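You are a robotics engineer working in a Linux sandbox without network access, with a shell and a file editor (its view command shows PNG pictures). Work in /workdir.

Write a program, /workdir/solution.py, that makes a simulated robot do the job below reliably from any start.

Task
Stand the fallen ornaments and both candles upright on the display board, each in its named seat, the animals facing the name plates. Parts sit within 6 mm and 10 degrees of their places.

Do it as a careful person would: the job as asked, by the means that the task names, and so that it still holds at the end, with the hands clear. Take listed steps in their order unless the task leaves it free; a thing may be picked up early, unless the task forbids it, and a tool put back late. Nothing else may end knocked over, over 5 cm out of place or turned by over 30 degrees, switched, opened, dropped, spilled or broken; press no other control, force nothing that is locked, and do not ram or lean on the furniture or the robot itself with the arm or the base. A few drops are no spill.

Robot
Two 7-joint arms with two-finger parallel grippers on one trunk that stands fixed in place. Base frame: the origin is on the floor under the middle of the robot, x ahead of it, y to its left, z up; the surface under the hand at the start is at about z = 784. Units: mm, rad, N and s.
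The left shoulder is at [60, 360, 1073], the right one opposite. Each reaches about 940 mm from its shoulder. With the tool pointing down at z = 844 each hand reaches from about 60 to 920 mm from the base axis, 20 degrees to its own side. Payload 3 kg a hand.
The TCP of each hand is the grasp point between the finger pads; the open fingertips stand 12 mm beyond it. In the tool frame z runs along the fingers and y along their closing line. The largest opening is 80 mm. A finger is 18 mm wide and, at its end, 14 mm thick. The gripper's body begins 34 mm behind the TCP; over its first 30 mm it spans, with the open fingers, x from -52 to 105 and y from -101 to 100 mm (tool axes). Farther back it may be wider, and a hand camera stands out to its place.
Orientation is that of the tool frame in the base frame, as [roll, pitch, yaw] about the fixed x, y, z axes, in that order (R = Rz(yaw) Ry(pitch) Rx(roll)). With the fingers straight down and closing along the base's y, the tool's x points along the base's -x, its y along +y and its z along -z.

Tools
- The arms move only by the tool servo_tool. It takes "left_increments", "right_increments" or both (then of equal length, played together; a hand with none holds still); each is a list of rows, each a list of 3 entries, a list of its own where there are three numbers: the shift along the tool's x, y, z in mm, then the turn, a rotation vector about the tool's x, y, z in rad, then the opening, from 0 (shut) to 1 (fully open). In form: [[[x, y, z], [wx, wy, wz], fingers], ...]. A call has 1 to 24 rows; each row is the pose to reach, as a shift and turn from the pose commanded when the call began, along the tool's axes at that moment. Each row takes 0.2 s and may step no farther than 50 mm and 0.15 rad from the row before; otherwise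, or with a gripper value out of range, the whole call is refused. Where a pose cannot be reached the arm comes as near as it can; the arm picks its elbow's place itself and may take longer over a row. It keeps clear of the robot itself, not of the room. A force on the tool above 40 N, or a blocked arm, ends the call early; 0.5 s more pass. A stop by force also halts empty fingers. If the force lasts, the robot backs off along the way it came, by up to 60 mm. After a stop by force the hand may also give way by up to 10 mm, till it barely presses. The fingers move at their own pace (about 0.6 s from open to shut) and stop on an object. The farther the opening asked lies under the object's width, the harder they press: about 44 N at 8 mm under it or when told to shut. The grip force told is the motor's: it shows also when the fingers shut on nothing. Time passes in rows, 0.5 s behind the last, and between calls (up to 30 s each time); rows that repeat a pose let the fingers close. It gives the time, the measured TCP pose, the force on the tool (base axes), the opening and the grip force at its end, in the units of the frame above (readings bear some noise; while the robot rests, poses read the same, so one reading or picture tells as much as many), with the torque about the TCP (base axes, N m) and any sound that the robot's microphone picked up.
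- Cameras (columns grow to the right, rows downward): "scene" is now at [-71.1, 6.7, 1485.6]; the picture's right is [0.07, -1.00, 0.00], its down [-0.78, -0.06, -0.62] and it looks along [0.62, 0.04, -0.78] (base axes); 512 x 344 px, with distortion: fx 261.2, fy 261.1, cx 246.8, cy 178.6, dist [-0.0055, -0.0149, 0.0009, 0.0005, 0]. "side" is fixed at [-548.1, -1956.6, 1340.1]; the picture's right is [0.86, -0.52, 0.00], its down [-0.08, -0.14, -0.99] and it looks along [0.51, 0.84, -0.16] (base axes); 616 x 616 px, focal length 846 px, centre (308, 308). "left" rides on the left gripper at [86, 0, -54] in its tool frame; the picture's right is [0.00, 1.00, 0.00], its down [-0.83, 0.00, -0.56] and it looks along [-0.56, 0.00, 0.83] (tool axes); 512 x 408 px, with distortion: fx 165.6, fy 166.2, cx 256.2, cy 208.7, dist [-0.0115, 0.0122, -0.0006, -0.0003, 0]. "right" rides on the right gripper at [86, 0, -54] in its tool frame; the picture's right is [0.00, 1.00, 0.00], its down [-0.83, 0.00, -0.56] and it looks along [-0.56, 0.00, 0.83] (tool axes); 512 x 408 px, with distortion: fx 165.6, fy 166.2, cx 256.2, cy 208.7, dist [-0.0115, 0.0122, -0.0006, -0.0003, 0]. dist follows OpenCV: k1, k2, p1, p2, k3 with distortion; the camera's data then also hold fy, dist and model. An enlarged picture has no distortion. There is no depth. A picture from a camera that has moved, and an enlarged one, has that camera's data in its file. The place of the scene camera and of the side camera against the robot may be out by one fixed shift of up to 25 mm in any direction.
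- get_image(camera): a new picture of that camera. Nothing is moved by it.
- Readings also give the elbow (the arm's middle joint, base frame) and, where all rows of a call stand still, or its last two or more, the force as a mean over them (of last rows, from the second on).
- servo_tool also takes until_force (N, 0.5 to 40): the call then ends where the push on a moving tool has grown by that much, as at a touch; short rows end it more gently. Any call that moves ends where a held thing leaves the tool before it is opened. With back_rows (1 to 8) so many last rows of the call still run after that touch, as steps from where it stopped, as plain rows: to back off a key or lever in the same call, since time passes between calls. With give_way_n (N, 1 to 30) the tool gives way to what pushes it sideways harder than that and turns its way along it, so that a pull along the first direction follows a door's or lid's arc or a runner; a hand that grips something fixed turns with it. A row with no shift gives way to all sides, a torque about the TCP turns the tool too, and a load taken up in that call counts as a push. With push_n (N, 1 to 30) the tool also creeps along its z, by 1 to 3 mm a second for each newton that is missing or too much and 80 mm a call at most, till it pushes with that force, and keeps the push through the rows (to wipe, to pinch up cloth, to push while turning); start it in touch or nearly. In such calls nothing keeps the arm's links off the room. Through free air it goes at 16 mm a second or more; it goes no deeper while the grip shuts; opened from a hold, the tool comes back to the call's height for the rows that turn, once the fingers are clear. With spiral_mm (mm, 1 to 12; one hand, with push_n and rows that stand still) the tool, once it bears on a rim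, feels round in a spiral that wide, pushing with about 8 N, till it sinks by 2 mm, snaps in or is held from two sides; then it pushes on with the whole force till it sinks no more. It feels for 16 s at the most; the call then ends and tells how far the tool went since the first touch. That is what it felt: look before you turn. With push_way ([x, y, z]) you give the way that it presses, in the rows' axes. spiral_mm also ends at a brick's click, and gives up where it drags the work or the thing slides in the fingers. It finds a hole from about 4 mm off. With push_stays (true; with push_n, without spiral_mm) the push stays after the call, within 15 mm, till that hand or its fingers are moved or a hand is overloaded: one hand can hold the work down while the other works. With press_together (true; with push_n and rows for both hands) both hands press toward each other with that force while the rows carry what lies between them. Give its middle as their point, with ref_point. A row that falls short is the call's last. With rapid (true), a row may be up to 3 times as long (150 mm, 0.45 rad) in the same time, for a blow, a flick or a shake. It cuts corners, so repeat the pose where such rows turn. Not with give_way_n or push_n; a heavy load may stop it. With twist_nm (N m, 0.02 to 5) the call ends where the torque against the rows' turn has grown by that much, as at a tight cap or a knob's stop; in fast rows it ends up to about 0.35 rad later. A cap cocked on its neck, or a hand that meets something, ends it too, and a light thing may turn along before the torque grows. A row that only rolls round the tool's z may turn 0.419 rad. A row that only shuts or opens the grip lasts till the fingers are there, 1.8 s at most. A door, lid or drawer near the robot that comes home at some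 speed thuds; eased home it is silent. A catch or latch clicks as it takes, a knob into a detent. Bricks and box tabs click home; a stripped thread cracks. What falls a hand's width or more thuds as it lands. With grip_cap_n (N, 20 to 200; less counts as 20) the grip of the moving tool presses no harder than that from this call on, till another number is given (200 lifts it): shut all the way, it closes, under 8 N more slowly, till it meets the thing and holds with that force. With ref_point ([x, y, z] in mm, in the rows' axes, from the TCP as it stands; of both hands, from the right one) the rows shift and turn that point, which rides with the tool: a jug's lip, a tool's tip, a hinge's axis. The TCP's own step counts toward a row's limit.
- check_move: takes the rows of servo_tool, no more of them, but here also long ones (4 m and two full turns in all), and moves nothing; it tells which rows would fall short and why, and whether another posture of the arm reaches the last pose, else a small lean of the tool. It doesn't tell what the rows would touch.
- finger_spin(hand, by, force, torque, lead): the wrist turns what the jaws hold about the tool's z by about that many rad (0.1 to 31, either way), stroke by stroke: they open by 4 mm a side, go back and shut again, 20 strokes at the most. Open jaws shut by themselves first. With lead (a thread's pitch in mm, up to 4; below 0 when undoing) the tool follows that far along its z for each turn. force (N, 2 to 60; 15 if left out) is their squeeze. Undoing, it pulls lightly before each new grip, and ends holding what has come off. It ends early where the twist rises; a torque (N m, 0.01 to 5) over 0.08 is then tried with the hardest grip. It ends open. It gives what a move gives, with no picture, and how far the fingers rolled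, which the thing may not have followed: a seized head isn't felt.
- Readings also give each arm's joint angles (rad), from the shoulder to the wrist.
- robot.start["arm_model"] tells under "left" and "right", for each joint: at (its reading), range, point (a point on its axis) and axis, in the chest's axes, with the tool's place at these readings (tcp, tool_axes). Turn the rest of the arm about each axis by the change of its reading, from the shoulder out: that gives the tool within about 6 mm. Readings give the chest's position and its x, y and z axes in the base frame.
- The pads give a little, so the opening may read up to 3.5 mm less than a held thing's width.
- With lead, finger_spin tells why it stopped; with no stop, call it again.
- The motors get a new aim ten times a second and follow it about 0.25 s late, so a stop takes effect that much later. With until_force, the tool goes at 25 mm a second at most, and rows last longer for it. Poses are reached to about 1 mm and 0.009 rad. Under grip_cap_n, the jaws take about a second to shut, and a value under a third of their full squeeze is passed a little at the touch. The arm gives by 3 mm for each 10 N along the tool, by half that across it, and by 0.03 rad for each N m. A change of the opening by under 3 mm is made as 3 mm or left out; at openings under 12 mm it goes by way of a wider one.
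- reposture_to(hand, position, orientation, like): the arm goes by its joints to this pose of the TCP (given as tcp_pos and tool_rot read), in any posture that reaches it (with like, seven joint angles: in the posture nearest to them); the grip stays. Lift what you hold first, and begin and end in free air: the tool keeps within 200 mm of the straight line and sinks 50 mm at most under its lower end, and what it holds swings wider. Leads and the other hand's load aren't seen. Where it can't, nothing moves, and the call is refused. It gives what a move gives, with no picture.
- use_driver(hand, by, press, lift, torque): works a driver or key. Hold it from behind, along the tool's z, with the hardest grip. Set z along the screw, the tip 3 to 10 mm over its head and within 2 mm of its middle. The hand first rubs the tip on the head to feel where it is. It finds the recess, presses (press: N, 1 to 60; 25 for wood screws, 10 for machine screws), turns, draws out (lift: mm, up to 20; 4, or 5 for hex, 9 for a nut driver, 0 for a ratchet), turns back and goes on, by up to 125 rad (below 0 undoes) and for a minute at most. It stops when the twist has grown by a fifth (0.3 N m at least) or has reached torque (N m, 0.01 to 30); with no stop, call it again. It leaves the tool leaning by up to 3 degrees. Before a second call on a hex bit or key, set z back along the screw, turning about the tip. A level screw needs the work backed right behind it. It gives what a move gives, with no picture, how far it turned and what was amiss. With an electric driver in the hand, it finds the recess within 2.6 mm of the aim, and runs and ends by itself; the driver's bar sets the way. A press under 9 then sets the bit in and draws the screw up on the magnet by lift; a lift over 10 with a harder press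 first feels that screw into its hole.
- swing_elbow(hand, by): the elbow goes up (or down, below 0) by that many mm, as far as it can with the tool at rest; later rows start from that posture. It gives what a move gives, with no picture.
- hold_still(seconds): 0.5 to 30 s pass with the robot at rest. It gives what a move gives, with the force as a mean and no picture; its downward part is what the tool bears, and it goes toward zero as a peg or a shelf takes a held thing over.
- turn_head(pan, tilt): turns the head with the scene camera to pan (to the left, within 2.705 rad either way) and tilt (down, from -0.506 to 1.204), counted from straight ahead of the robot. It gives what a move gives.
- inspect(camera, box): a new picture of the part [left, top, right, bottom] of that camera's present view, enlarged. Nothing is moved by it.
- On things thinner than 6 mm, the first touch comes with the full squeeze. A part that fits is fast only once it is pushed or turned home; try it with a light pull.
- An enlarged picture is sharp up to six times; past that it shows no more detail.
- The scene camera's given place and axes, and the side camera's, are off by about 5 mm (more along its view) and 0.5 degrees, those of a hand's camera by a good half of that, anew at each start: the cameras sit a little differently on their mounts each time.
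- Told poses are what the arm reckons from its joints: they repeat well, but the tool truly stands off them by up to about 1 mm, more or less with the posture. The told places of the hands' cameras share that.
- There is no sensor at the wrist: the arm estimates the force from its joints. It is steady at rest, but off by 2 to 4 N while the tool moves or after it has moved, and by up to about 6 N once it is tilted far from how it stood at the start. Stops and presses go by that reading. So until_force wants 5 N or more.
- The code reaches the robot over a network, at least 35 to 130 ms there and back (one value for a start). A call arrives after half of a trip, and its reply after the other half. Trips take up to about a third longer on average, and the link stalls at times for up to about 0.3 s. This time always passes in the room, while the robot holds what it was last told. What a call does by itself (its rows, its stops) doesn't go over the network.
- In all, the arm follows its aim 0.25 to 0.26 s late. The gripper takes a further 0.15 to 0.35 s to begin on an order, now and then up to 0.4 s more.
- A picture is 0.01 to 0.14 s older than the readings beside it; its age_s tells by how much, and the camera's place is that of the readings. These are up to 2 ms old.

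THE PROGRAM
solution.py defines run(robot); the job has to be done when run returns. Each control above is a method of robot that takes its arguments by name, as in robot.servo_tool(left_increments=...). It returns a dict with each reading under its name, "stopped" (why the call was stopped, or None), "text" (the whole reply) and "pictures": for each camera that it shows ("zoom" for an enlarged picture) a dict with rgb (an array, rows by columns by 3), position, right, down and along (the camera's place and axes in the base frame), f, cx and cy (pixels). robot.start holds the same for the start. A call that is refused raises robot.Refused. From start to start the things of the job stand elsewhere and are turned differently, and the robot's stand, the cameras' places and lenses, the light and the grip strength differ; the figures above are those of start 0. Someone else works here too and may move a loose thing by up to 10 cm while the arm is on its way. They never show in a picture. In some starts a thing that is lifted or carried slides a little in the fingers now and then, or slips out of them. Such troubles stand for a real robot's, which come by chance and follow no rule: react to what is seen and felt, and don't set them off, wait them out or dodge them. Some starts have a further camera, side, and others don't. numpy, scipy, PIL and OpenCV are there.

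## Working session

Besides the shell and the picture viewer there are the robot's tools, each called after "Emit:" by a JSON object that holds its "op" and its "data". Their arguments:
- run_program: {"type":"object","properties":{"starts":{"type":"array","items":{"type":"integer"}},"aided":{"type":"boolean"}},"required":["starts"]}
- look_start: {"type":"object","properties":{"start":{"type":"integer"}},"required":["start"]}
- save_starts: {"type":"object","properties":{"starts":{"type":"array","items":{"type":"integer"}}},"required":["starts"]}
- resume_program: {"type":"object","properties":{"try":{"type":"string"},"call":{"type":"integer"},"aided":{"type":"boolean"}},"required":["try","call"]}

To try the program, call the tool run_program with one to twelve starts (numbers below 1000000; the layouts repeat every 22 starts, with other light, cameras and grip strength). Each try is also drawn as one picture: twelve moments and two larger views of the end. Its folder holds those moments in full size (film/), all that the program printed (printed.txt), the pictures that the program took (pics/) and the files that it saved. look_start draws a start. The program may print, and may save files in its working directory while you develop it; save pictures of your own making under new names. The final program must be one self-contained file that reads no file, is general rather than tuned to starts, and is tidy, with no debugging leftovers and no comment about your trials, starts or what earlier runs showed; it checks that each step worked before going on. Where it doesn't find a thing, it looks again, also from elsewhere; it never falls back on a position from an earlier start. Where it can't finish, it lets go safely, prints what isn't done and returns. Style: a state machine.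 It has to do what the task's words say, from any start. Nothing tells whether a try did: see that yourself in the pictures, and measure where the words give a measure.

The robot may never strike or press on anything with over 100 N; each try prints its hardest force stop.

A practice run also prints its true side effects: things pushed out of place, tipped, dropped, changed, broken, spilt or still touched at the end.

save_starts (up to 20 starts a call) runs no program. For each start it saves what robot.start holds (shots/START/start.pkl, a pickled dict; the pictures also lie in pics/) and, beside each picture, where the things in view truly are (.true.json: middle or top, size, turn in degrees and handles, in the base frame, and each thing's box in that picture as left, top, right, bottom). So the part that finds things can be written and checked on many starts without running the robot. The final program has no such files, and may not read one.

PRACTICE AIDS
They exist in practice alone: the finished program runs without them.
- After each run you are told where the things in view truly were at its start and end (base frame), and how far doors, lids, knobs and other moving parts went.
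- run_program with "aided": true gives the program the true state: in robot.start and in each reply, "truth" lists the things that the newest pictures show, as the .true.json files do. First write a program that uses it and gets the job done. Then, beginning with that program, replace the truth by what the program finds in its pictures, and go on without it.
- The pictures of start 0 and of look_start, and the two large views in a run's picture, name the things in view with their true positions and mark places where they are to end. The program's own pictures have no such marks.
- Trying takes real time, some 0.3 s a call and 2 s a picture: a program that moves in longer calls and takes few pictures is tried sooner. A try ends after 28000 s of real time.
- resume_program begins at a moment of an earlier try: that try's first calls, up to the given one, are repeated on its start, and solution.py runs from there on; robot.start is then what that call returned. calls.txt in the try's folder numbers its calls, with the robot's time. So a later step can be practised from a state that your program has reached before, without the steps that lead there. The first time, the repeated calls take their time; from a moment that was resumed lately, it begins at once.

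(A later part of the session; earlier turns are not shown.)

View /workdir/viz/m.png

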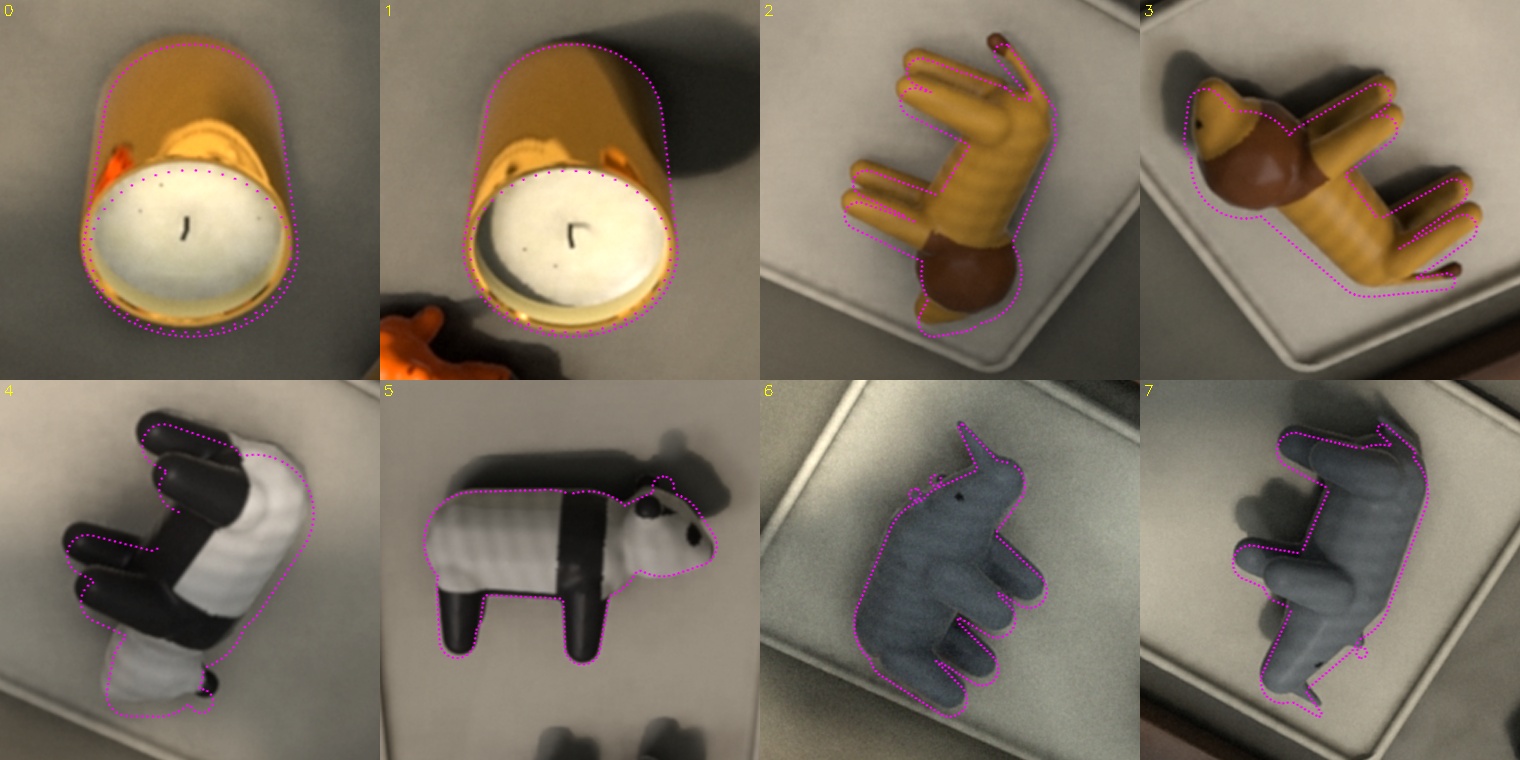

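```bash
cd /workdir; cat > dev/e6.py <<'E'
def run(robot):
    c=Cell(robot); c.board=pose(None,(518,65,800.6)); h=c.hands['left']; h.park(); cam=c.cameras['left']
    try:
      for yaw,lean,dist in ((0,0,230),(0,25,230),(80,0,270),(170,-15,270),(-80,0,270),(0,0,370),(0,0,150)):
        T=viewpoints(h,apply(c.board,(-30,110,0)),[(yaw,lean)],(dist,)); r=next(reaches(h,T[:,None],np.zeros(1),c.obstacles(h))); r.enter()
        ref=None; out=[]
        for wait in (0,0,1,1):
            if wait: c.call('hold_still',seconds=wait)
            p=c.call('inspect',camera='left',box=[176,140,336,268])['pictures']['zoom']; im=p['rgb'].astype(np.float32).mean(2)
            if ref is None: ref=im; T0=camera_frame(p)
            s=np.array(cv2.phaseCorrelate(ref.copy(),im.copy(),cv2.createHanningWindow(im.shape[::-1],cv2.CV_32F))[0])*dist/p['f']
            print(yaw,lean,wait,p.get('age_s'),'shift',s,'told',six(inverse(T0)@camera_frame(p)),'mount',six(inverse(h.tool)@camera_frame(p)))
    finally: pass
E
tools/build.sh dev/record.py dev/e6.py
```

```text
1350 /workdir/solution.py
```

Emit:
{"op": "run_program", "data": {"starts": [1], "aided": true}}

```text
start 1: the program ran to its end; ended at 48 s after 50 calls; force stops 0; side effects: none; picture: runs/015_start1/film.png
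truly, at the start (base frame, mm): room spray bottle middle [673.0, 214.0, 806.0], turned -86.0 degrees; toy panda middle [670.0, 99.0, 807.0], turned -3.0 degrees; toy rhino middle [668.0, -19.0, 809.0], turned -172.0 degrees; gold candle middle [840.0, 207.0, 809.0], turned -89.0 degrees; gold candle middle [813.0, 97.0, 815.0], turned -61.0 degrees; toy lion middle [673.0, 326.0, 803.0], turned 5.0 degrees; toy tiger middle [852.0, -15.0, 801.0], turned 171.0 degrees; artificial flower pot middle [763.0, -225.0, 877.0], turned -104.0 degrees; display board middle [518.0, 65.0, 792.0], turned -90.0 degrees; lighter trigger middle [472.0, 893.0, 794.0], slid to -0.0 (shut 0.0, open 7.0); gas lighter middle [475.0, 862.0, 794.0], turned -90.0 degrees; candle snuffer middle [537.0, 708.0, 802.0], turned -88.0 degrees; top desk drawer middle [389.0, 816.0, 647.0], slid to 0.0 (shut 0.0, open 360.0); flat tray middle [671.0, 153.0, 788.0], turned -91.0 degrees
truly, at the end (base frame, mm): room spray bottle middle [673.0, 214.0, 806.0], turned -86.0 degrees; toy panda middle [670.0, 99.0, 807.0], turned -3.0 degrees; toy rhino middle [668.0, -19.0, 809.0], turned -172.0 degrees; gold candle middle [840.0, 207.0, 809.0], turned -89.0 degrees; gold candle middle [813.0, 97.0, 815.0], turned -61.0 degrees; toy lion middle [673.0, 326.0, 803.0], turned 5.0 degrees; toy tiger middle [852.0, -15.0, 801.0], turned 171.0 degrees; artificial flower pot middle [763.0, -225.0, 877.0], turned -104.0 degrees; display board middle [518.0, 65.0, 792.0], turned -90.0 degrees; flat tray middle [671.0, 153.0, 788.0], turned -91.0 degrees; air freshener lid middle [871.0, 303.0, 892.0], turned to -0.0 degrees (shut 0.0, open 92.0); refill can middle [888.0, 320.0, 867.0], turned -35.0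 degrees; air freshener lid catch middle [878.0, 311.0, 992.0], slid to -0.0 (shut 0.0, open 4.0); air freshener middle [884.0, 318.0, 890.0], turned -42.0 degrees
truly, parts that move: lighter trigger slides from 0 (shut) to 7 (open) mm: -0 at the start, -0 to -0 on the way, -0 at the end; top desk drawer slides from 0 (shut) to 360 (open) mm: 0 at the start, 0 to 0 on the way, 0 at the end; air freshener lid turns from 0 (shut) to 92 (open) degrees: -0 at the start, -0 to -0 on the way, -0 at the end; air freshener lid catch slides from 0 (shut) to 4 (open) mm: -0 at the start, -0 to -0 on the way, -0 at the end
0.09 0.04 0.02 0.02] mount [ 86.6   -0.09 -53.7  -34.23  -0.12  89.96]
80 0 0 0.04 shift [0. 0.] told [-0. -0.  0. -0.  0.  0.] mount [ 86.32   0.12 -53.83 -34.06  -0.01  90.03]
80 0 0 0.044 shift [-0.04 -0.04] told [ 0.02  0.03  0.14  0.   -0.02  0.01] mount [ 86.22   0.14 -53.73 -34.06  -0.02  90.05]
80 0 1 0.044 shift [ 0.32 -0.23] told [-0.05  0.37  0.01 -0.01 -0.11  0.04] mount [ 86.34  -0.06 -54.03 -34.07   0.03  90.01]
80 0 1 0.024 shift [ 0.31 -0.23] told [-0.05  0.37  0.01 -0.01 -0.11  0.04] mount [ 86.34  -0.06 -54.03 -34.07   0.03  90.01]
170 -15 0 0.025 shift [0. 0.] told [-0. -0.  0. -0.  0. -0.] mount [ 85.87   0.02 -53.66 -34.11   0.17  89.95]
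170 -15 0 0.018 shift [ 0.03 -0.04] told [-0.1   0.02  0.01  0.    0.01 -0.  ] mount [ 85.85  -0.08 -53.66 -34.11   0.18  89.94]
170 -15 1 0.018 shift [ 0.   -0.01] told [-0.1   0.05 -0.09 -0.01  0.01 -0.03] mount [ 85.9    0.13 -53.76 -34.11   0.06  89.92]
170 -15 1 0.028 shift [0.02 0.  ] told [-0.1   0.05 -0.09 -0.    0.01 -0.03] mount [ 85.9    0.13 -53.76 -34.11   0.06  89.92]
-80 0 0 0.029 shift [-0.  0.] told [ 0.  0. -0. -0.  0.  0.] mount [ 86.18  -0.38 -53.56 -34.39  -0.04  89.97]
-80 0 0 0.045 shift [ 0. -0.] told [ 0.1   0.01  0.01  0.   -0.01  0.02] mount [ 86.16  -0.28 -53.56 -34.38  -0.04  89.99]
-80 0 1 0.022 shift [ 0.12 -0.01] told [ 0.2   0.03  0.02  0.01 -0.06  0.08] mount [ 86.26  -0.44 -53.66 -34.38  -0.04  89.95]
-80 0 1 0.022 shift [ 0.11 -0.01] told [ 0.2   0.03  0.02  0.01 -0.06  0.08] mount [ 86.26  -0.44 -53.56 -34.38  -0.04  89.95]
0 0 0 0.019 shift [ 0. -0.] told [-0.  0.  0. -0.  0.  0.] mount [ 86.19  -0.67 -53.64 -34.21  -0.11  89.9 ]
0 0 0 0.046 shift [0.07 0.02] told [-0.    0.    0.    0.01 -0.01  0.01] mount [ 86.19  -0.67 -53.64 -34.2   -0.11  89.92]
0 0 1 0.023 shift [0.21 0.07] told [ 0.1   0.08  0.06  0.03 -0.04  0.06] mount [ 86.19  -0.47 -53.64 -34.18  -0.11  89.97]
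0 0 1 0.023 shift [0.2  0.05] told [ 0.1   0.08  0.06  0.03 -0.04  0.06] mount [ 86.19  -0.47 -53.64 -34.18  -0.11  89.97]
0 0 0 0.036 shift [-0.  0.] told [ 0.  0. -0. -0.  0. -0.] mount [ 86.3   -0.56 -53.6  -34.22  -0.07  89.96]
0 0 0 0.04 shift [ 0.02 -0.01] told [-0.   -0.08 -0.06 -0.02  0.   -0.  ] mount [ 86.4   -0.56 -53.6  -34.24  -0.07  89.96]
0 0 1 0.05 shift [ 0.09 -0.05] told [-0.   -0.11 -0.2  -0.06 -0.01 -0.  ] mount [ 86.19  -0.46 -53.67 -34.16  -0.07  89.96]
0 0 1 0.027 shift [ 0.05 -0.02] told [-0.   -0.11 -0.2  -0.06 -0.01 -0.  ] mount [ 86.19  -0.46 -53.67 -34.16  -0.07  89.96]
```

```bash
cd /workdir; cat dev/f1.py > /tmp/a.py; cat >> /tmp/a.py <<'E'
P=pickle.load(open('/workdir/tools/poses1.pkl','rb'))
for run in RUNS:
    d=load_rec(run); T=truth_of(d); st=d['start']; ch=pose(np.array(st['chest axes']).T,st['chest position']); arms={h:Arm(st['arm_model'][h],ch) for h in HANDS}
    rows=[]  # (dict of blocks, offsets, weights, kind)
    def add(v,p,n,reach,kinds,extra,kind):
        S=sensitivity(v.frame,p,n); x=np.zeros(6); e0=v.camera.error.copy()
        for r in (reach,2,1.5):
            sh=S@x; o,c=v.edges(p+n*sh[:,None],n,r,kinds); w=robust(o,c,r,1e9); x+=np.linalg.lstsq(np.vstack([S*w[:,None],np.diag([.1,.1,.1,20,20,20])]),np.r_[o*w,np.zeros(6)],rcond=None)[0]
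        h=v.camera.name; q=v.rec['hands'][h][2]; a=arms[h]; L=a.links(q[None])[0]
        ax=np.einsum('kij,kj->ki',L[:,:3,:3],a.axes); pt=np.einsum('kij,kj->ki',L[:,:3,:3],a.points)+L[:,:3,3]
        J=-np.einsum('nki,ni->nk',np.cross(ax[None],p[:,None]-pt[None]),n)
        loc=apply(inverse(v.frame),p); nl=n@v.frame[:3,:3]
        B={'cam'+h:-S,'f'+h:(loc[:,:2]*nl[:,:2]).sum(1,keepdims=True),'q'+h:J,'t'+h:-n,f'v{v.number}':-n,f'r{v.number}':-S[:,3:],**extra}
        rows.append((B,o+sh,w*min(1,(60/max((w**2).sum(),1))**.5),kind,v.number))
    for i,(c,t) in enumerate(d['tags']):
        if c=='scene' or t: continue
        v=d['view'](i); p,n,k=board_edges(d['board'],v.eye); s=v.sees(p); p,n,k=p[s],n[s],k[s]; pl=k[:,0]<0; low=p[:,2]<d['board'][2,3]-3
        add(v,p,n,3,k,{'board':sensitivity(d['board'],p,n),'grow':np.c_[pl,~pl&low,~pl&~low]*1.,'z':np.c_[pl*n[:,2],low*n[:,2]]},0)
    for key in (('candle',True),('candle',False),('lion',False),('panda',False),('rhino',False),('tiger',False)):
        f,idx=P[(run,)+key]; s=SHAPES[key[0]]; f0=shifted(f,T[key]['centre']-apply(f,s.centre))
        for i in idx[:2]:
            v=d['view'](i); p,n,_=visible_outline(s,f0,v,()); add(v,p,n,5,None,{'o'+str(key):n},1)
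    def solve(use):
        sig={'cam':np.array([4,4,4,.007,.007,.007]),'f':.02,'q':.002,'t':1,'v':.7,'r':.002,'board':np.array([.5,.5,.3,1e-3,1e-3,.002]),'grow':1,'z':2,'o':.5}
        cols={}; N=0; S=[]
        for B,*_ in rows:
            for k,b in B.items():
                kk=[u for u in sorted(sig,key=len,reverse=True) if k.startswith(u)][0]
                if kk in use+['cam','board','grow','o'] and k not in cols: cols[k]=slice(N,N+b.shape[1]); N+=b.shape[1]; S+=list(np.ones(b.shape[1])*sig[kk])
        A=[];y=[];W=[];K=[]
        for B,o,w,kind,num in rows:
            a=np.zeros((len(o),N))
            for k,b in B.items():
                if k in cols: a[:,cols[k]]=b
            A.append(a);y.append(o);W.append(w);K.append(np.full(len(o),kind))
        A=np.vstack(A);y=np.concatenate(y);W=np.concatenate(W)/.3;K=np.concatenate(K)
        x=np.linalg.lstsq(np.vstack([A*W[:,None],np.diag(1/np.array(S))]),np.r_[y*W,np.zeros(N)],rcond=None)[0]; r=y-A@x
        return [np.sqrt(np.average(r[K==k]**2,weights=W[K==k]**2)) for k in(0,1)],{k:x[c] for k,c in cols.items()}
    print(run)
    for use in ([],['f'],['z'],['q'],['v'],['v','r'],['q','z','f']):
        r,x=solve(use); print('  ',use,np.array(r),{k:(v*(1000 if k[0] in'fq' else 1)).round(1).tolist() for k,v in x.items() if k[0] in 'fqzg' and len(use)==3})
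E
tools/run.sh /tmp/a.py
```

```text
013_start1
   [] [0.62 0.59] {}
   ['f'] [0.62 0.56] {}
   ['z'] [0.57 0.59] {}
   ['q'] [0.4  0.58] {}
   ['v'] [0.35 0.52] {}
   ['v', 'r'] [0.33 0.49] {}
   ['q', 'z', 'f'] [0.32 0.55] {'fleft': [-13.5], 'qleft': [-1.5, -0.5, 0.4, -0.1, -1.7, 1.1, -0.1], 'grow': [0.3, -0.4, -0.5], 'z': [1.1, 3.2], 'fright': [-8.9], 'qright': [-5.0, -0.9, 3.2, 2.2, 2.4, -1.4, -0.2]}
014_start2
   [] [0.42 0.46] {}
   ['f'] [0.42 0.44] {}
   ['z'] [0.38 0.46] {}
   ['q'] [0.31 0.45] {}
   ['v'] [0.3  0.41] {}
   ['v', 'r'] [0.28 0.39] {}
   ['q', 'z', 'f'] [0.25 0.44] {'fleft': [-6.7], 'qleft': [0.3, -3.5, -1.9, 1.7, -0.1, 0.0, -0.0], 'grow': [0.2, -0.1, -0.3], 'z': [1.0, 2.4], 'fright': [-5.0], 'qright': [2.2, -1.1, -2.0, 1.3, -0.4, -0.6, -0.4]}
014_start12
   [] [0.45 0.66] {}
   ['f'] [0.45 0.65] {}
   ['z'] [0.39 0.66] {}
   ['q'] [0.38 0.62] {}
   ['v'] [0.34 0.57] {}
   ['v', 'r'] [0.32 0.52] {}
   ['q', 'z', 'f'] [0.3  0.62] {'fleft': [-8.6], 'qleft': [5.1, -6.1, -3.1, 4.9, -0.1, -0.7, -0.6], 'grow': [0.3, -0.4, -0.4], 'z': [1.0, 2.8], 'fright': [-1.9], 'qright': [-3.5, 1.5, 2.0, 1.6, 1.7, -0.4, -1.5]}
014_start18
   [] [0.41 0.59] {}
   ['f'] [0.41 0.57] {}
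   ['z'] [0.32 0.59] {}
   ['q'] [0.39 0.57] {}
   ['v'] [0.37 0.52] {}
   ['v', 'r'] [0.35 0.5 ] {}
   ['q', 'z', 'f'] [0.3  0.55] {'fleft': [-13.5], 'qleft': [2.9, -1.2, -2.3, 0.5, -0.9, -0.0, -0.0], 'grow': [0.4, -0.3, -0.6], 'z': [1.2, 3.2], 'fright': [-6.5], 'qright': [-5.6, 2.6, 4.3, -0.4, 2.1, -0.1, 0.0]}
014_start19
   [] [0.63 0.51] {}
   ['f'] [0.63 0.49] {}
   ['z'] [0.6  0.51] {}
   ['q'] [0.36 0.5 ] {}
   ['v'] [0.33 0.45] {}
   ['v', 'r'] [0.32 0.43] {}
   ['q', 'z', 'f'] [0.29 0.49] {'fleft': [-11.2], 'qleft': [-2.6, -2.9, 0.8, 2.3, 0.6, 1.3, -0.2], 'grow': [0.3, -0.2, -0.4], 'z': [1.0, 2.8], 'fright': [-6.6], 'qright': [-0.5, -1.0, -0.3, 2.2, 0.4, -1.0, 0.0]}
014_start27
   [] [0.35 0.51] {}
   ['f'] [0.35 0.5 ] {}
   ['z'] [0.27 0.51] {}
   ['q'] [0.33 0.5 ] {}
   ['v'] [0.32 0.46] {}
   ['v', 'r'] [0.3  0.44] {}
   ['q', 'z', 'f'] [0.25 0.5 ] {'fleft': [-6.7], 'qleft': [-0.3, -2.8, -0.9, 2.1, 1.0, -1.1, -0.1], 'grow': [0.3, -0.3, -0.4], 'z': [1.0, 2.8], 'fright': [-0.6], 'qright': [1.1, 0.5, -0.4, -0.0, 0.0, -0.1, -0.2]}
```

```bash
cd /workdir; python3 - <<'E'
s=open('/tmp/a.py').read()
a=s.index("    def solve(use):")
s=s[:a].replace("for run in RUNS:","ALL=[]\nfor run in RUNS:",1).replace("'grow':np.c_[pl,~pl&low,~pl&~low]*1.,'z':np.c_[pl*n[:,2],low*n[:,2]]}",
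 "'Ggrow':np.c_[pl*(abs(n[:,0])>abs(n[:,1])),pl*(abs(n[:,0])<=abs(n[:,1])),~pl&low,~pl&~low]*1.,'Gz':np.c_[pl*n[:,2],low*n[:,2],np.ones(len(p))*n[:,2]],'Gx':np.c_[pl*n[:,0],~pl*n[:,0]],'Gy':np.eye(8)[np.abs(apply(inverse(d['board']),p)[:,1:2]-[s.centre[1] for s in SEATS]).argmin(1)]*n[:,1:2]}")
s=s.replace("d=load_rec(run); T=truth_of(d); st","d=load_rec(run); d['board']=pose(None,(518,round(d['board'][1,3]/5)*5,800.5)); T=truth_of(d); st").replace("B={'cam'+h:-S,","B={'Gf':(loc[:,:2]*nl[:,:2]).sum(1,keepdims=True),'cam'+h:-S,")
s+='''    ALL+=[({(k if k[0]=='G' else k+run):b for k,b in B.items()},o,w,kind) for B,o,w,kind,num in rows]
pickle.dump(ALL,open('/tmp/all.pkl','wb'))
'''
open('/tmp/a2.py','w').write(s)
E
tools/run.sh /tmp/a2.py; cat > /tmp/b.py <<'E'
import scipy.sparse as sp
ALL=pickle.load(open('/tmp/all.pkl','rb'))
sig={'cam':np.array([4,4,4,.007,.007,.007]),'f':.01,'q':.001,'v':.6,'board':np.array([.1,.1,.05,1e-4,1e-4,.0002]),'Ggrow':1,'Gz':3,'Gx':1,'Gy':1,'Gf':.02,'o':.4}
for use in (['v'],['v','Gf'],['v','f'],['q'],['q','v'],['q','Gf']):
    cols={};N=0;S=[]
    for B,*_ in ALL:
        for k,b in B.items():
            kk=[u for u in sorted(sig,key=len,reverse=True) if k.startswith(u)]
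            if kk and kk[0] in use+['cam','board','Ggrow','Gz','Gx','Gy','o'] and k not in cols: cols[k]=slice(N,N+b.shape[1]); N+=b.shape[1]; S+=list(np.ones(b.shape[1])*sig[kk[0]])
    H=np.diag(1/np.array(S)**2); g=np.zeros(N); keep=[]
    for B,o,w,kind in ALL:
        ks=[k for k in B if k in cols]; a=np.hstack([B[k] for k in ks]); idx=np.concatenate([np.arange(N)[cols[k]] for k in ks]); W=(w/.3)**2
        H[np.ix_(idx,idx)]+=a.T@(a*W[:,None]); g[idx]+=a.T@(o*W); keep.append((a,idx,o,W,kind))
    x=np.linalg.solve(H,g); r=[(((o-a@x[idx])**2*W).sum(),W.sum(),kind) for a,idx,o,W,kind in keep]; r=np.array(r)
    cam=np.array([six(d@twist(x[cols['cam'+h+run]])) for run in RUNS for h,d in pickle.load(open(f'/workdir/runs/{run}/rec.pkl','rb'))['errors'].items() if h!='scene'])
    print(use,'chi',round(r[:,0].sum()+((x/S)**2).sum()),[round(float(np.sqrt(r[r[:,2]==k,0].sum()/r[r[:,2]==k,1].sum())),3) for k in(0,1)],{k:(x[c]*(1000 if k=='Gf' else 1)).round(2).tolist() for k,c in cols.items() if k[0]=='G'})
    print('    cam mean',cam.mean(0),'sd',cam.std(0),'things',np.mean([x[c] for k,c in cols.items() if k[0]=='o'],0))
E
cat dev/f1.py /tmp/b.py > /tmp/b2.py; tools/run.sh /tmp/b2.py
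```

```text
['v'] chi 15119 [0.25, 0.495] {'Ggrow': [0.36, 0.33, -0.17, -0.41], 'Gz': [1.01, 2.78, 1.11], 'Gx': [-0.4, -0.36], 'Gy': [1.53, 0.85, 0.54, 0.3, -0.04, -0.06, -0.21, -0.47]}
    cam mean [-0.19  0.68 -1.55  0.12  0.06  0.01] sd [1.57 1.87 4.74 0.24 0.17 0.23] things [ 0.07 -0.09 -0.06]
['v', 'Gf'] chi 15028 [0.253, 0.493] {'Gf': [-5.42], 'Ggrow': [0.34, 0.31, -0.18, -0.43], 'Gz': [1.05, 2.79, 0.97], 'Gx': [-0.23, -0.25], 'Gy': [1.29, 0.69, 0.45, 0.27, 0.01, 0.05, -0.05, -0.23]}
    cam mean [-0.18  1.03  0.27  0.19  0.06  0.01] sd [1.53 1.87 4.72 0.24 0.17 0.23] things [ 0.04 -0.1  -0.04]
['v', 'f'] chi 14994 [0.252, 0.493] {'Ggrow': [0.34, 0.31, -0.18, -0.43], 'Gz': [1.05, 2.79, 0.98], 'Gx': [-0.24, -0.26], 'Gy': [1.29, 0.7, 0.46, 0.28, 0.02, 0.05, -0.05, -0.24]}
    cam mean [-0.19  1.03  0.22  0.19  0.06  0.01] sd [1.53 1.95 4.28 0.25 0.17 0.23] things [ 0.04 -0.09 -0.04]
['q'] chi 17903 [0.288, 0.538] {'Ggrow': [0.37, 0.33, -0.21, -0.36], 'Gz': [0.95, 2.81, 0.27], 'Gx': [-0.49, -0.42], 'Gy': [1.91, 1.12, 0.68, 0.36, 0.0, -0.03, -0.18, -0.35]}
    cam mean [-0.06  0.18 -0.88  0.07  0.05 -0.01] sd [1.56 1.75 4.58 0.21 0.19 0.23] things [-0.21  0.1  -0.22]
['q', 'v'] chi 14695 [0.245, 0.49] {'Ggrow': [0.37, 0.37, -0.12, -0.36], 'Gz': [1.04, 2.67, 0.99], 'Gx': [-0.79, -0.66], 'Gy': [2.13, 1.29, 0.84, 0.46, -0.01, -0.16, -0.43, -0.78]}
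    cam mean [-0.27  0.93 -2.12  0.12  0.08 -0.02] sd [1.63 1.83 4.74 0.24 0.19 0.24] things [-0.14  0.09 -0.06]
['q', 'Gf'] chi 17571 [0.286, 0.533] {'Gf': [-6.39], 'Ggrow': [0.34, 0.3, -0.24, -0.39], 'Gz': [1.0, 2.83, 0.4], 'Gx': [-0.43, -0.45], 'Gy': [1.54, 0.86, 0.53, 0.31, 0.08, 0.13, 0.08, 0.01]}
    cam mean [-0.07  0.6   1.02  0.14  0.05 -0.01] sd [1.52 1.74 4.55 0.22 0.19 0.23] things [-0.21  0.1  -0.26]
```

```bash
cd /workdir; python3 - <<'E'
p='src/36_room.py'; s=open(p).read()
s=s.replace('''POCKET_DEPTH = 6.0
PLATE_X, PLATE_HALF = -51.5, np.array([9.15, 34.25])
SEAT_X = 11.4''','''POCKET_DEPTH, FELT_DEPTH = 6.0, 3.2
PLATE_X, PLATE_Z, PLATE_HALF = -51.8, 1.0, np.array([9.5, 34.6])
SEAT_X = 11.1''')
a=s.index('SEATS = [')
s=s[:a]+'''SEATS = [Seat("spray", 291.1, 38.9, 38.9), Seat("panda", 207.7, 54.9, 36.4), Seat("rhino", 124.3, 57.9, 39.4),
         Seat("candle", 40.8, 53.4, 53.4), Seat("candle", -42.7, 53.4, 53.4), Seat("lion", -124.2, 57.4, 31.4),
         Seat("tiger", -201.8, 88.4, 33.4), Seat("flowers", -297.6, 59.9, 59.9)]
'''
open(p,'w').write(s)
p='src/52_board.py'; s=open(p).read()
s=s.replace('seat.centre[1], 0]), PLATE_HALF)','seat.centre[1], PLATE_Z]), PLATE_HALF)').replace('Z * POCKET_DEPTH), plate]','Z * FELT_DEPTH), plate]')
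s=s.replace('[(0.4,) * 3 + (0.001,) * 3] * len(views)','[(0.6,) * 3 + (0.0003,) * 3] * len(views)')
open(p,'w').write(s)
p='src/54_finder.py'; s=open(p).read()
s=s.replace('/ (0.3 if view.camera.hand else 1.0)','/ (0.1 + np.linalg.norm(points[0] - view.eye) / 700)')
open(p,'w').write(s)
E
cat >> dev/f1.py <<'E'
def recal(run):
    d=load_rec(run); cams=d['cams']
    for n in HANDS: cams[n].error=np.eye(4)
    vs=[d['view'](i) for i,(c,t) in enumerate(d['tags']) if c!='scene' and not t]
    d['board'],m=calibrate(d['board'],vs,(30,30,3,.0002,.0002,.05),(4,4,4,.005,.005,.005))
    sv=[d['view'](i) for i,(c,t) in enumerate(d['tags']) if c=='scene' and not t][-3:]
    calibrate(d['board'],sv,FIXED,(15,15,15,.005,.005,.005))
    return d
def refine(make,theta,groups,sigma,reaches=(5,4,3,3,2,2,1.5,1.5,1.2),worth=60):
    theta=np.array(theta,float); t0=theta.copy(); n=len(theta)
    for it,reach in enumerate(reaches):
        s=make(theta); others=[make(theta+.01*e) for e in np.eye(n)]; D=np.array([(o.spheres-s.spheres)/.01 for o in others])
        DD=np.array([(np.array(o.discs,float).reshape(-1,3)-np.array(s.discs,float).reshape(-1,3))/.01 for o in others])
        part=np.concatenate([[k]*len(sp) for k,(_,sp) in enumerate(s.parts)]); N=n+6*len(groups); H=np.diag(np.r_[1/np.broadcast_to(sigma,n)**2,np.tile([1e-2]*3+[1]*3,len(groups))]); g=np.zeros(N); g[:n]=(t0-theta)/np.broadcast_to(sigma,n)**2; st=[]
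        for gi,G in enumerate(groups):
            for v in G['views']:
                p,nn,pa=visible_outline(s,G['pose'],v,G.get('screens',()))
                if len(p)<10: continue
                o,c=v.edges(p,nn,reach); w=robust(o,c,reach,worth)/(.1+np.linalg.norm(p[0]-v.eye)/700); pl=apply(inverse(G['pose']),p); nl=nn@G['pose'][:3,:3]
                sup=nl@s.spheres[:,:3].T+s.spheres[:,3]; sup=np.where(pa[:,None]==part,sup,-1e3); k=np.exp((sup-sup.max(1,keepdims=True))/.5)/(np.maximum(cdist(pl,s.spheres[:,:3])-s.spheres[:,3],0)+1); k/=k.sum(1,keepdims=True)
                J=np.zeros((len(p),N)); J[:,:n]=np.einsum('pj,tjc,pc->pt',k,D,np.c_[nl,np.ones(len(p))])
                for i in np.flatnonzero(pa==len(s.parts)):
                    j=np.argmin([abs(x[0]-pl[i,2]) for x in s.discs]); J[i,:n]=DD[:,j,0]*nl[i,2]+DD[:,j,1]*(unit(pl[i,:2])@nl[i,:2])
                J[:,n+6*gi:n+6*gi+6]=sensitivity(G['pose'],p,nn); J*=w[:,None]; H+=J.T@J; g+=J.T@(o*w); st.append(np.sqrt(np.average(o*o,weights=w*w+1e-9)))
        x=np.linalg.solve(H,g); theta+=x[:n]*(it>0)
        for gi,G in enumerate(groups): G['pose']=G['pose']@twist(x[n+6*gi:n+6*gi+6])
    print(theta.round(1).tolist(),np.mean(st).round(2)); return make(theta)
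E
cat dev/f1.py > /tmp/a.py; cat >> /tmp/a.py <<'E'
P=pickle.load(open('/workdir/tools/poses1.pkl','rb')); D={r:recal(r) for r in RUNS}; out={}
pickle.dump({r:(d['board'],{n:c.error for n,c in d['cams'].items()}) for r,d in D.items()},open('/workdir/tools/recal.pkl','wb'))
for r,d in D.items(): print(r,six(d['board']),[six(d['cams'][n].error)[3] .round(2) for n in HANDS])
err={}
for (run,n,up),(f,idx) in P.items():
    if n in('freshener','flowers'): continue
    s=SHAPES[n]; t=truth_of(D[run])[n,up]; vs=[D[run]['view'](i) for i in idx]; f0=shifted(f,t['centre']-apply(f,s.centre)); g=fit(s,f0,vs[:2],LYING_PLAY); h=fit(s,f0,vs[2:],LYING_PLAY); err.setdefault((n,up),[]).append(np.r_[apply(g,s.centre)-t['centre'],apply(h,s.centre)-t['centre']])
for k,e in err.items(): print(k,np.mean(e,0),np.std(e,0))
ims=[]
for n,up in (('spray',False),('candle',False),('flowers',False),('freshener',True)):
    run=RUNS[1]; f,idx=P[run,n,up]; s=SHAPES.get(n,FRESHENER); t=truth_of(D[run])[n,up]
    if n=='freshener': f=pose(turn(Z,t['yaw']),t['centre']-Z*106); print(t)
    elif n=='flowers': f=pose(Rotation.from_euler('xyz',(-3,84.3,-17.7),True).as_matrix() if 0 else Rotation.from_euler('xyz',(-3,84.3,-17.7),degrees=True).as_matrix(),(623,65-213,812))
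    else: f=shifted(f,t['centre']-apply(f,s.centre))
    for i in idx: v=D[run]['view'](i); ims.append(draw(v,s.outline(f,v.eye,2.5)[0],330))
grid(ims,6,'viz/m.png'); print('ok')
E
tools/run.sh /tmp/a.py
```

```text
013_start1 [518.54  64.78 799.03  -0.03  -0.03  -0.13] [np.float64(0.1), np.float64(0.1)]
014_start2 [518.01  64.88 801.21  -0.01  -0.02  -0.12] [np.float64(-0.13), np.float64(-0.09)]
014_start12 [517.48 -84.62 800.82   0.02  -0.03  -0.04] [np.float64(-0.28), np.float64(-0.27)]
014_start18 [518.18  15.15 800.42  -0.    -0.05  -0.05] [np.float64(0.05), np.float64(0.27)]
014_start19 [518.72 115.08 800.63  -0.01  -0.04  -0.14] [np.float64(-0.03), np.float64(-0.04)]
014_start27 [518.41  65.14 800.07   0.01  -0.04   0.04] [np.float64(0.49), np.float64(0.19)]
('spray', False) [ 0.84 -0.62 -1.17  2.    0.04 -0.05] [0.54 0.55 0.74 0.52 0.42 0.1 ]
('panda', False) [ 0.32 -0.35 -1.44  1.68 -0.43  0.3 ] [0.54 0.92 0.81 0.75 0.55 0.07]
('rhino', False) [ 0.08 -0.07 -1.46  1.91 -0.94  0.13] [0.64 0.47 1.01 0.65 0.31 0.04]
('candle', False) [ 0.76 -0.29 -1.49  4.37  0.49 -0.11] [0.68 1.1  0.88 0.91 0.58 0.13]
('candle', True) [ 0.46 -0.51 -0.12  4.53 -0.34  0.18] [0.54 0.57 0.65 0.64 0.45 0.09]
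('lion', False) [ 0.08 -1.04 -0.48  3.38  0.76 -0.42] [0.49 0.83 1.06 0.88 0.77 0.05]
('tiger', False) [-1.3   0.25 -1.05  2.67 -0.84 -0.06] [0.61 0.23 0.81 0.67 0.47 0.05]
{'name': 'air freshener', 'centre': [853.0, 336.0, 890.0], 'size': [83.0, 68.0, 212.0], 'yaw': -40.0, 'tilt': 0, 'foot_top_z': [784.0, 996.0]}
ok
```

View /workdir/viz/m.png

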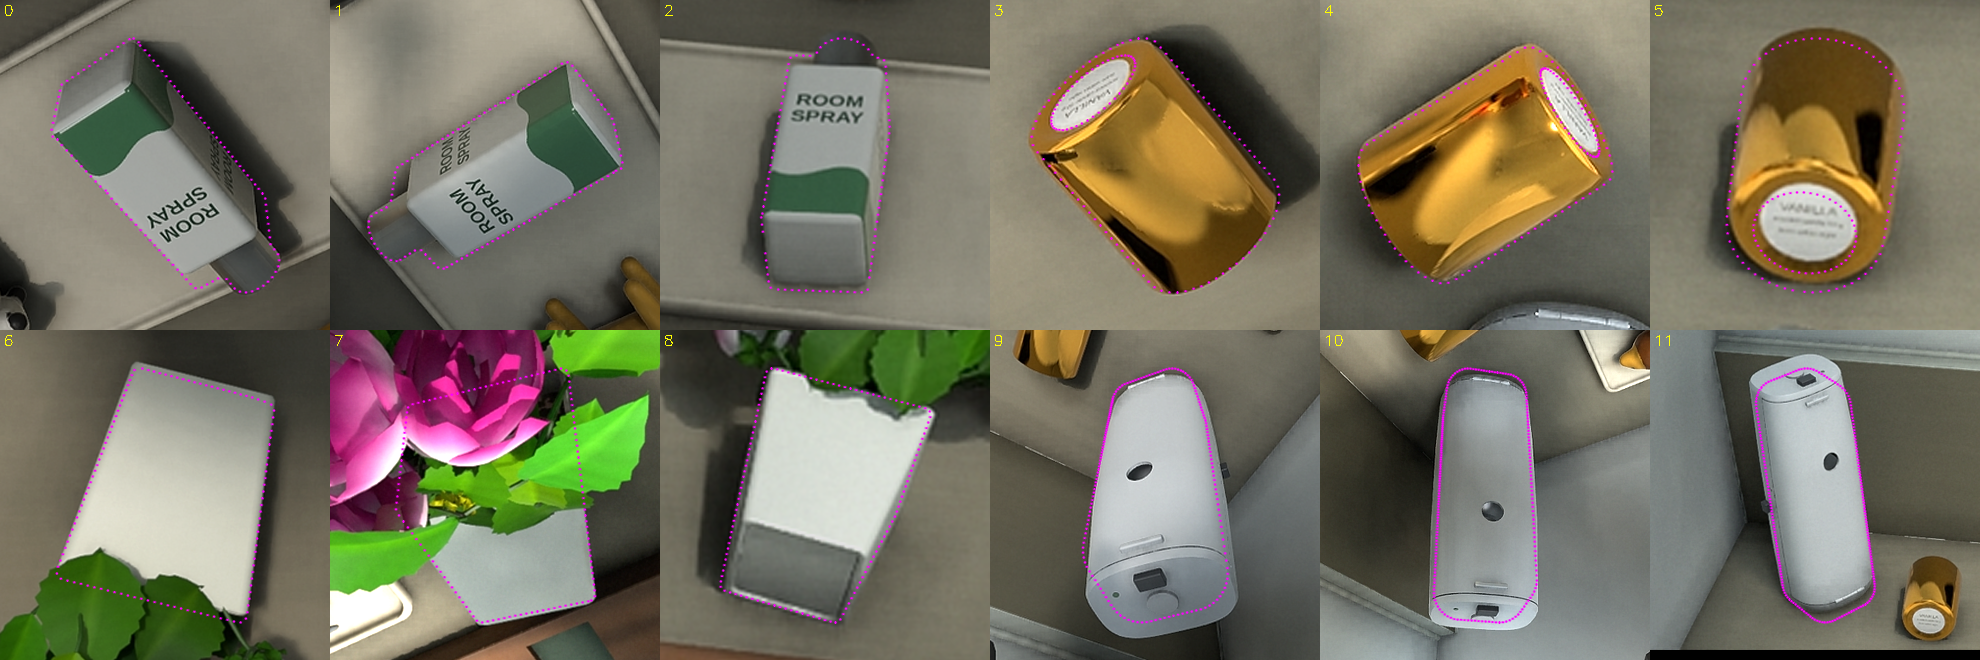

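```bash
cd /workdir; cat >> dev/f1.py <<'E'
def recs():
    D={}; C=pickle.load(open('/workdir/tools/recal.pkl','rb'))
    for r in RUNS:
        d=D[r]=load_rec(r); d['board']=C[r][0]
        for n,e in C[r][1].items(): d['cams'][n].error=e
    return D
E
cat dev/f1.py > /tmp/a.py; cat >> /tmp/a.py <<'E'
P=pickle.load(open('/workdir/tools/poses1.pkl','rb')); D=recs(); ims=[]
def groups(name):
    G=[]
    for (run,n,up),(f,idx) in P.items():
        if n!=name: continue
        s=SHAPES.get(n); t=truth_of(D[run])[n,up]; vs=[D[run]['view'](i) for i in idx[:2]]
        if n=='freshener': f=pose(turn(Z,t['yaw']),t['centre']-Z*106)
        elif n=='flowers': f=pose(Rotation.from_euler('xyz',(-3,84.3,-17.7),degrees=True).as_matrix(),(623,D[run]['board'][1,3]-213,812)); vs=[vs[0]]
        else: f=shifted(f,t['centre']-apply(f,s.centre))
        G.append(dict(pose=f,views=vs))
    return G
def show(s,G):
    for g in G[:1]+G[-1:]:
        for v in g['views']: ims.append(draw(v,visible_outline(s,g['pose'],v,())[0][::2],330))
mk=lambda t:Shape([("green",SQUARE,[(t[0],0,1.5,1.5),(t[1],0,30,1.5)]),("white",SQUARE,[(t[1],0,30,1.5),(t[2],0,t[3],1.5)]),("grey",ROUND,[(t[4],0,84,1.2),(t[5],0,t[6],2)])],"green",((0,0),),[],(0,0,0))
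G=groups('spray'); show(refine(mk,[16.5,16.5,16.5,81,9.5,9.4,106],G,1.),G)
mk=lambda t:Shape([("gold",ROUND,[(t[0],0,2.5,2.5),(t[1],0,t[2],.5)])],"gold",((0,0),),[],(0,0,0),discs=((0,t[3],-1),(t[2]+.5,t[4],1)))
G=groups('candle'); show(refine(mk,[21.3,25,61,15.5,23.8],G,1.),G)
mk=lambda t:Shape([("white",ROUND,[(t[0],0,3,3),(t[1],0,t[2],3)]),("white",ROUND,[(t[1],0,t[2],3),(t[3],0,208,3)])],"white",((0,0),),[],(0,0,0))
G=groups('freshener'); show(refine(mk,[33,36,80,32],G,3.,reaches=(8,8,6,6,5,5,4,4)),G)
for g,r in zip(G,RUNS): print(g['pose'][:3,3]-truth_of(D[r])['freshener',True]['centre'])
grid(ims,6,'viz/m.png'); print('ok')
E
tools/run.sh /tmp/a.py
```

```text
[15.7, 16.0, 16.0, 79.2, 10.9, 10.1, 105.8] 0.22
[21.5, 24.6, 61.2, 15.3, 24.9] 0.28
[39.2, 42.0, 67.8, 35.1] 0.98
[   4.57    3.49 -106.53]
[   3.45    5.12 -104.33]
[   5.94    1.94 -102.91]
[   4.14    3.82 -104.9 ]
[   6.69    5.49 -106.03]
[   7.91    0.81 -104.44]
ok
```

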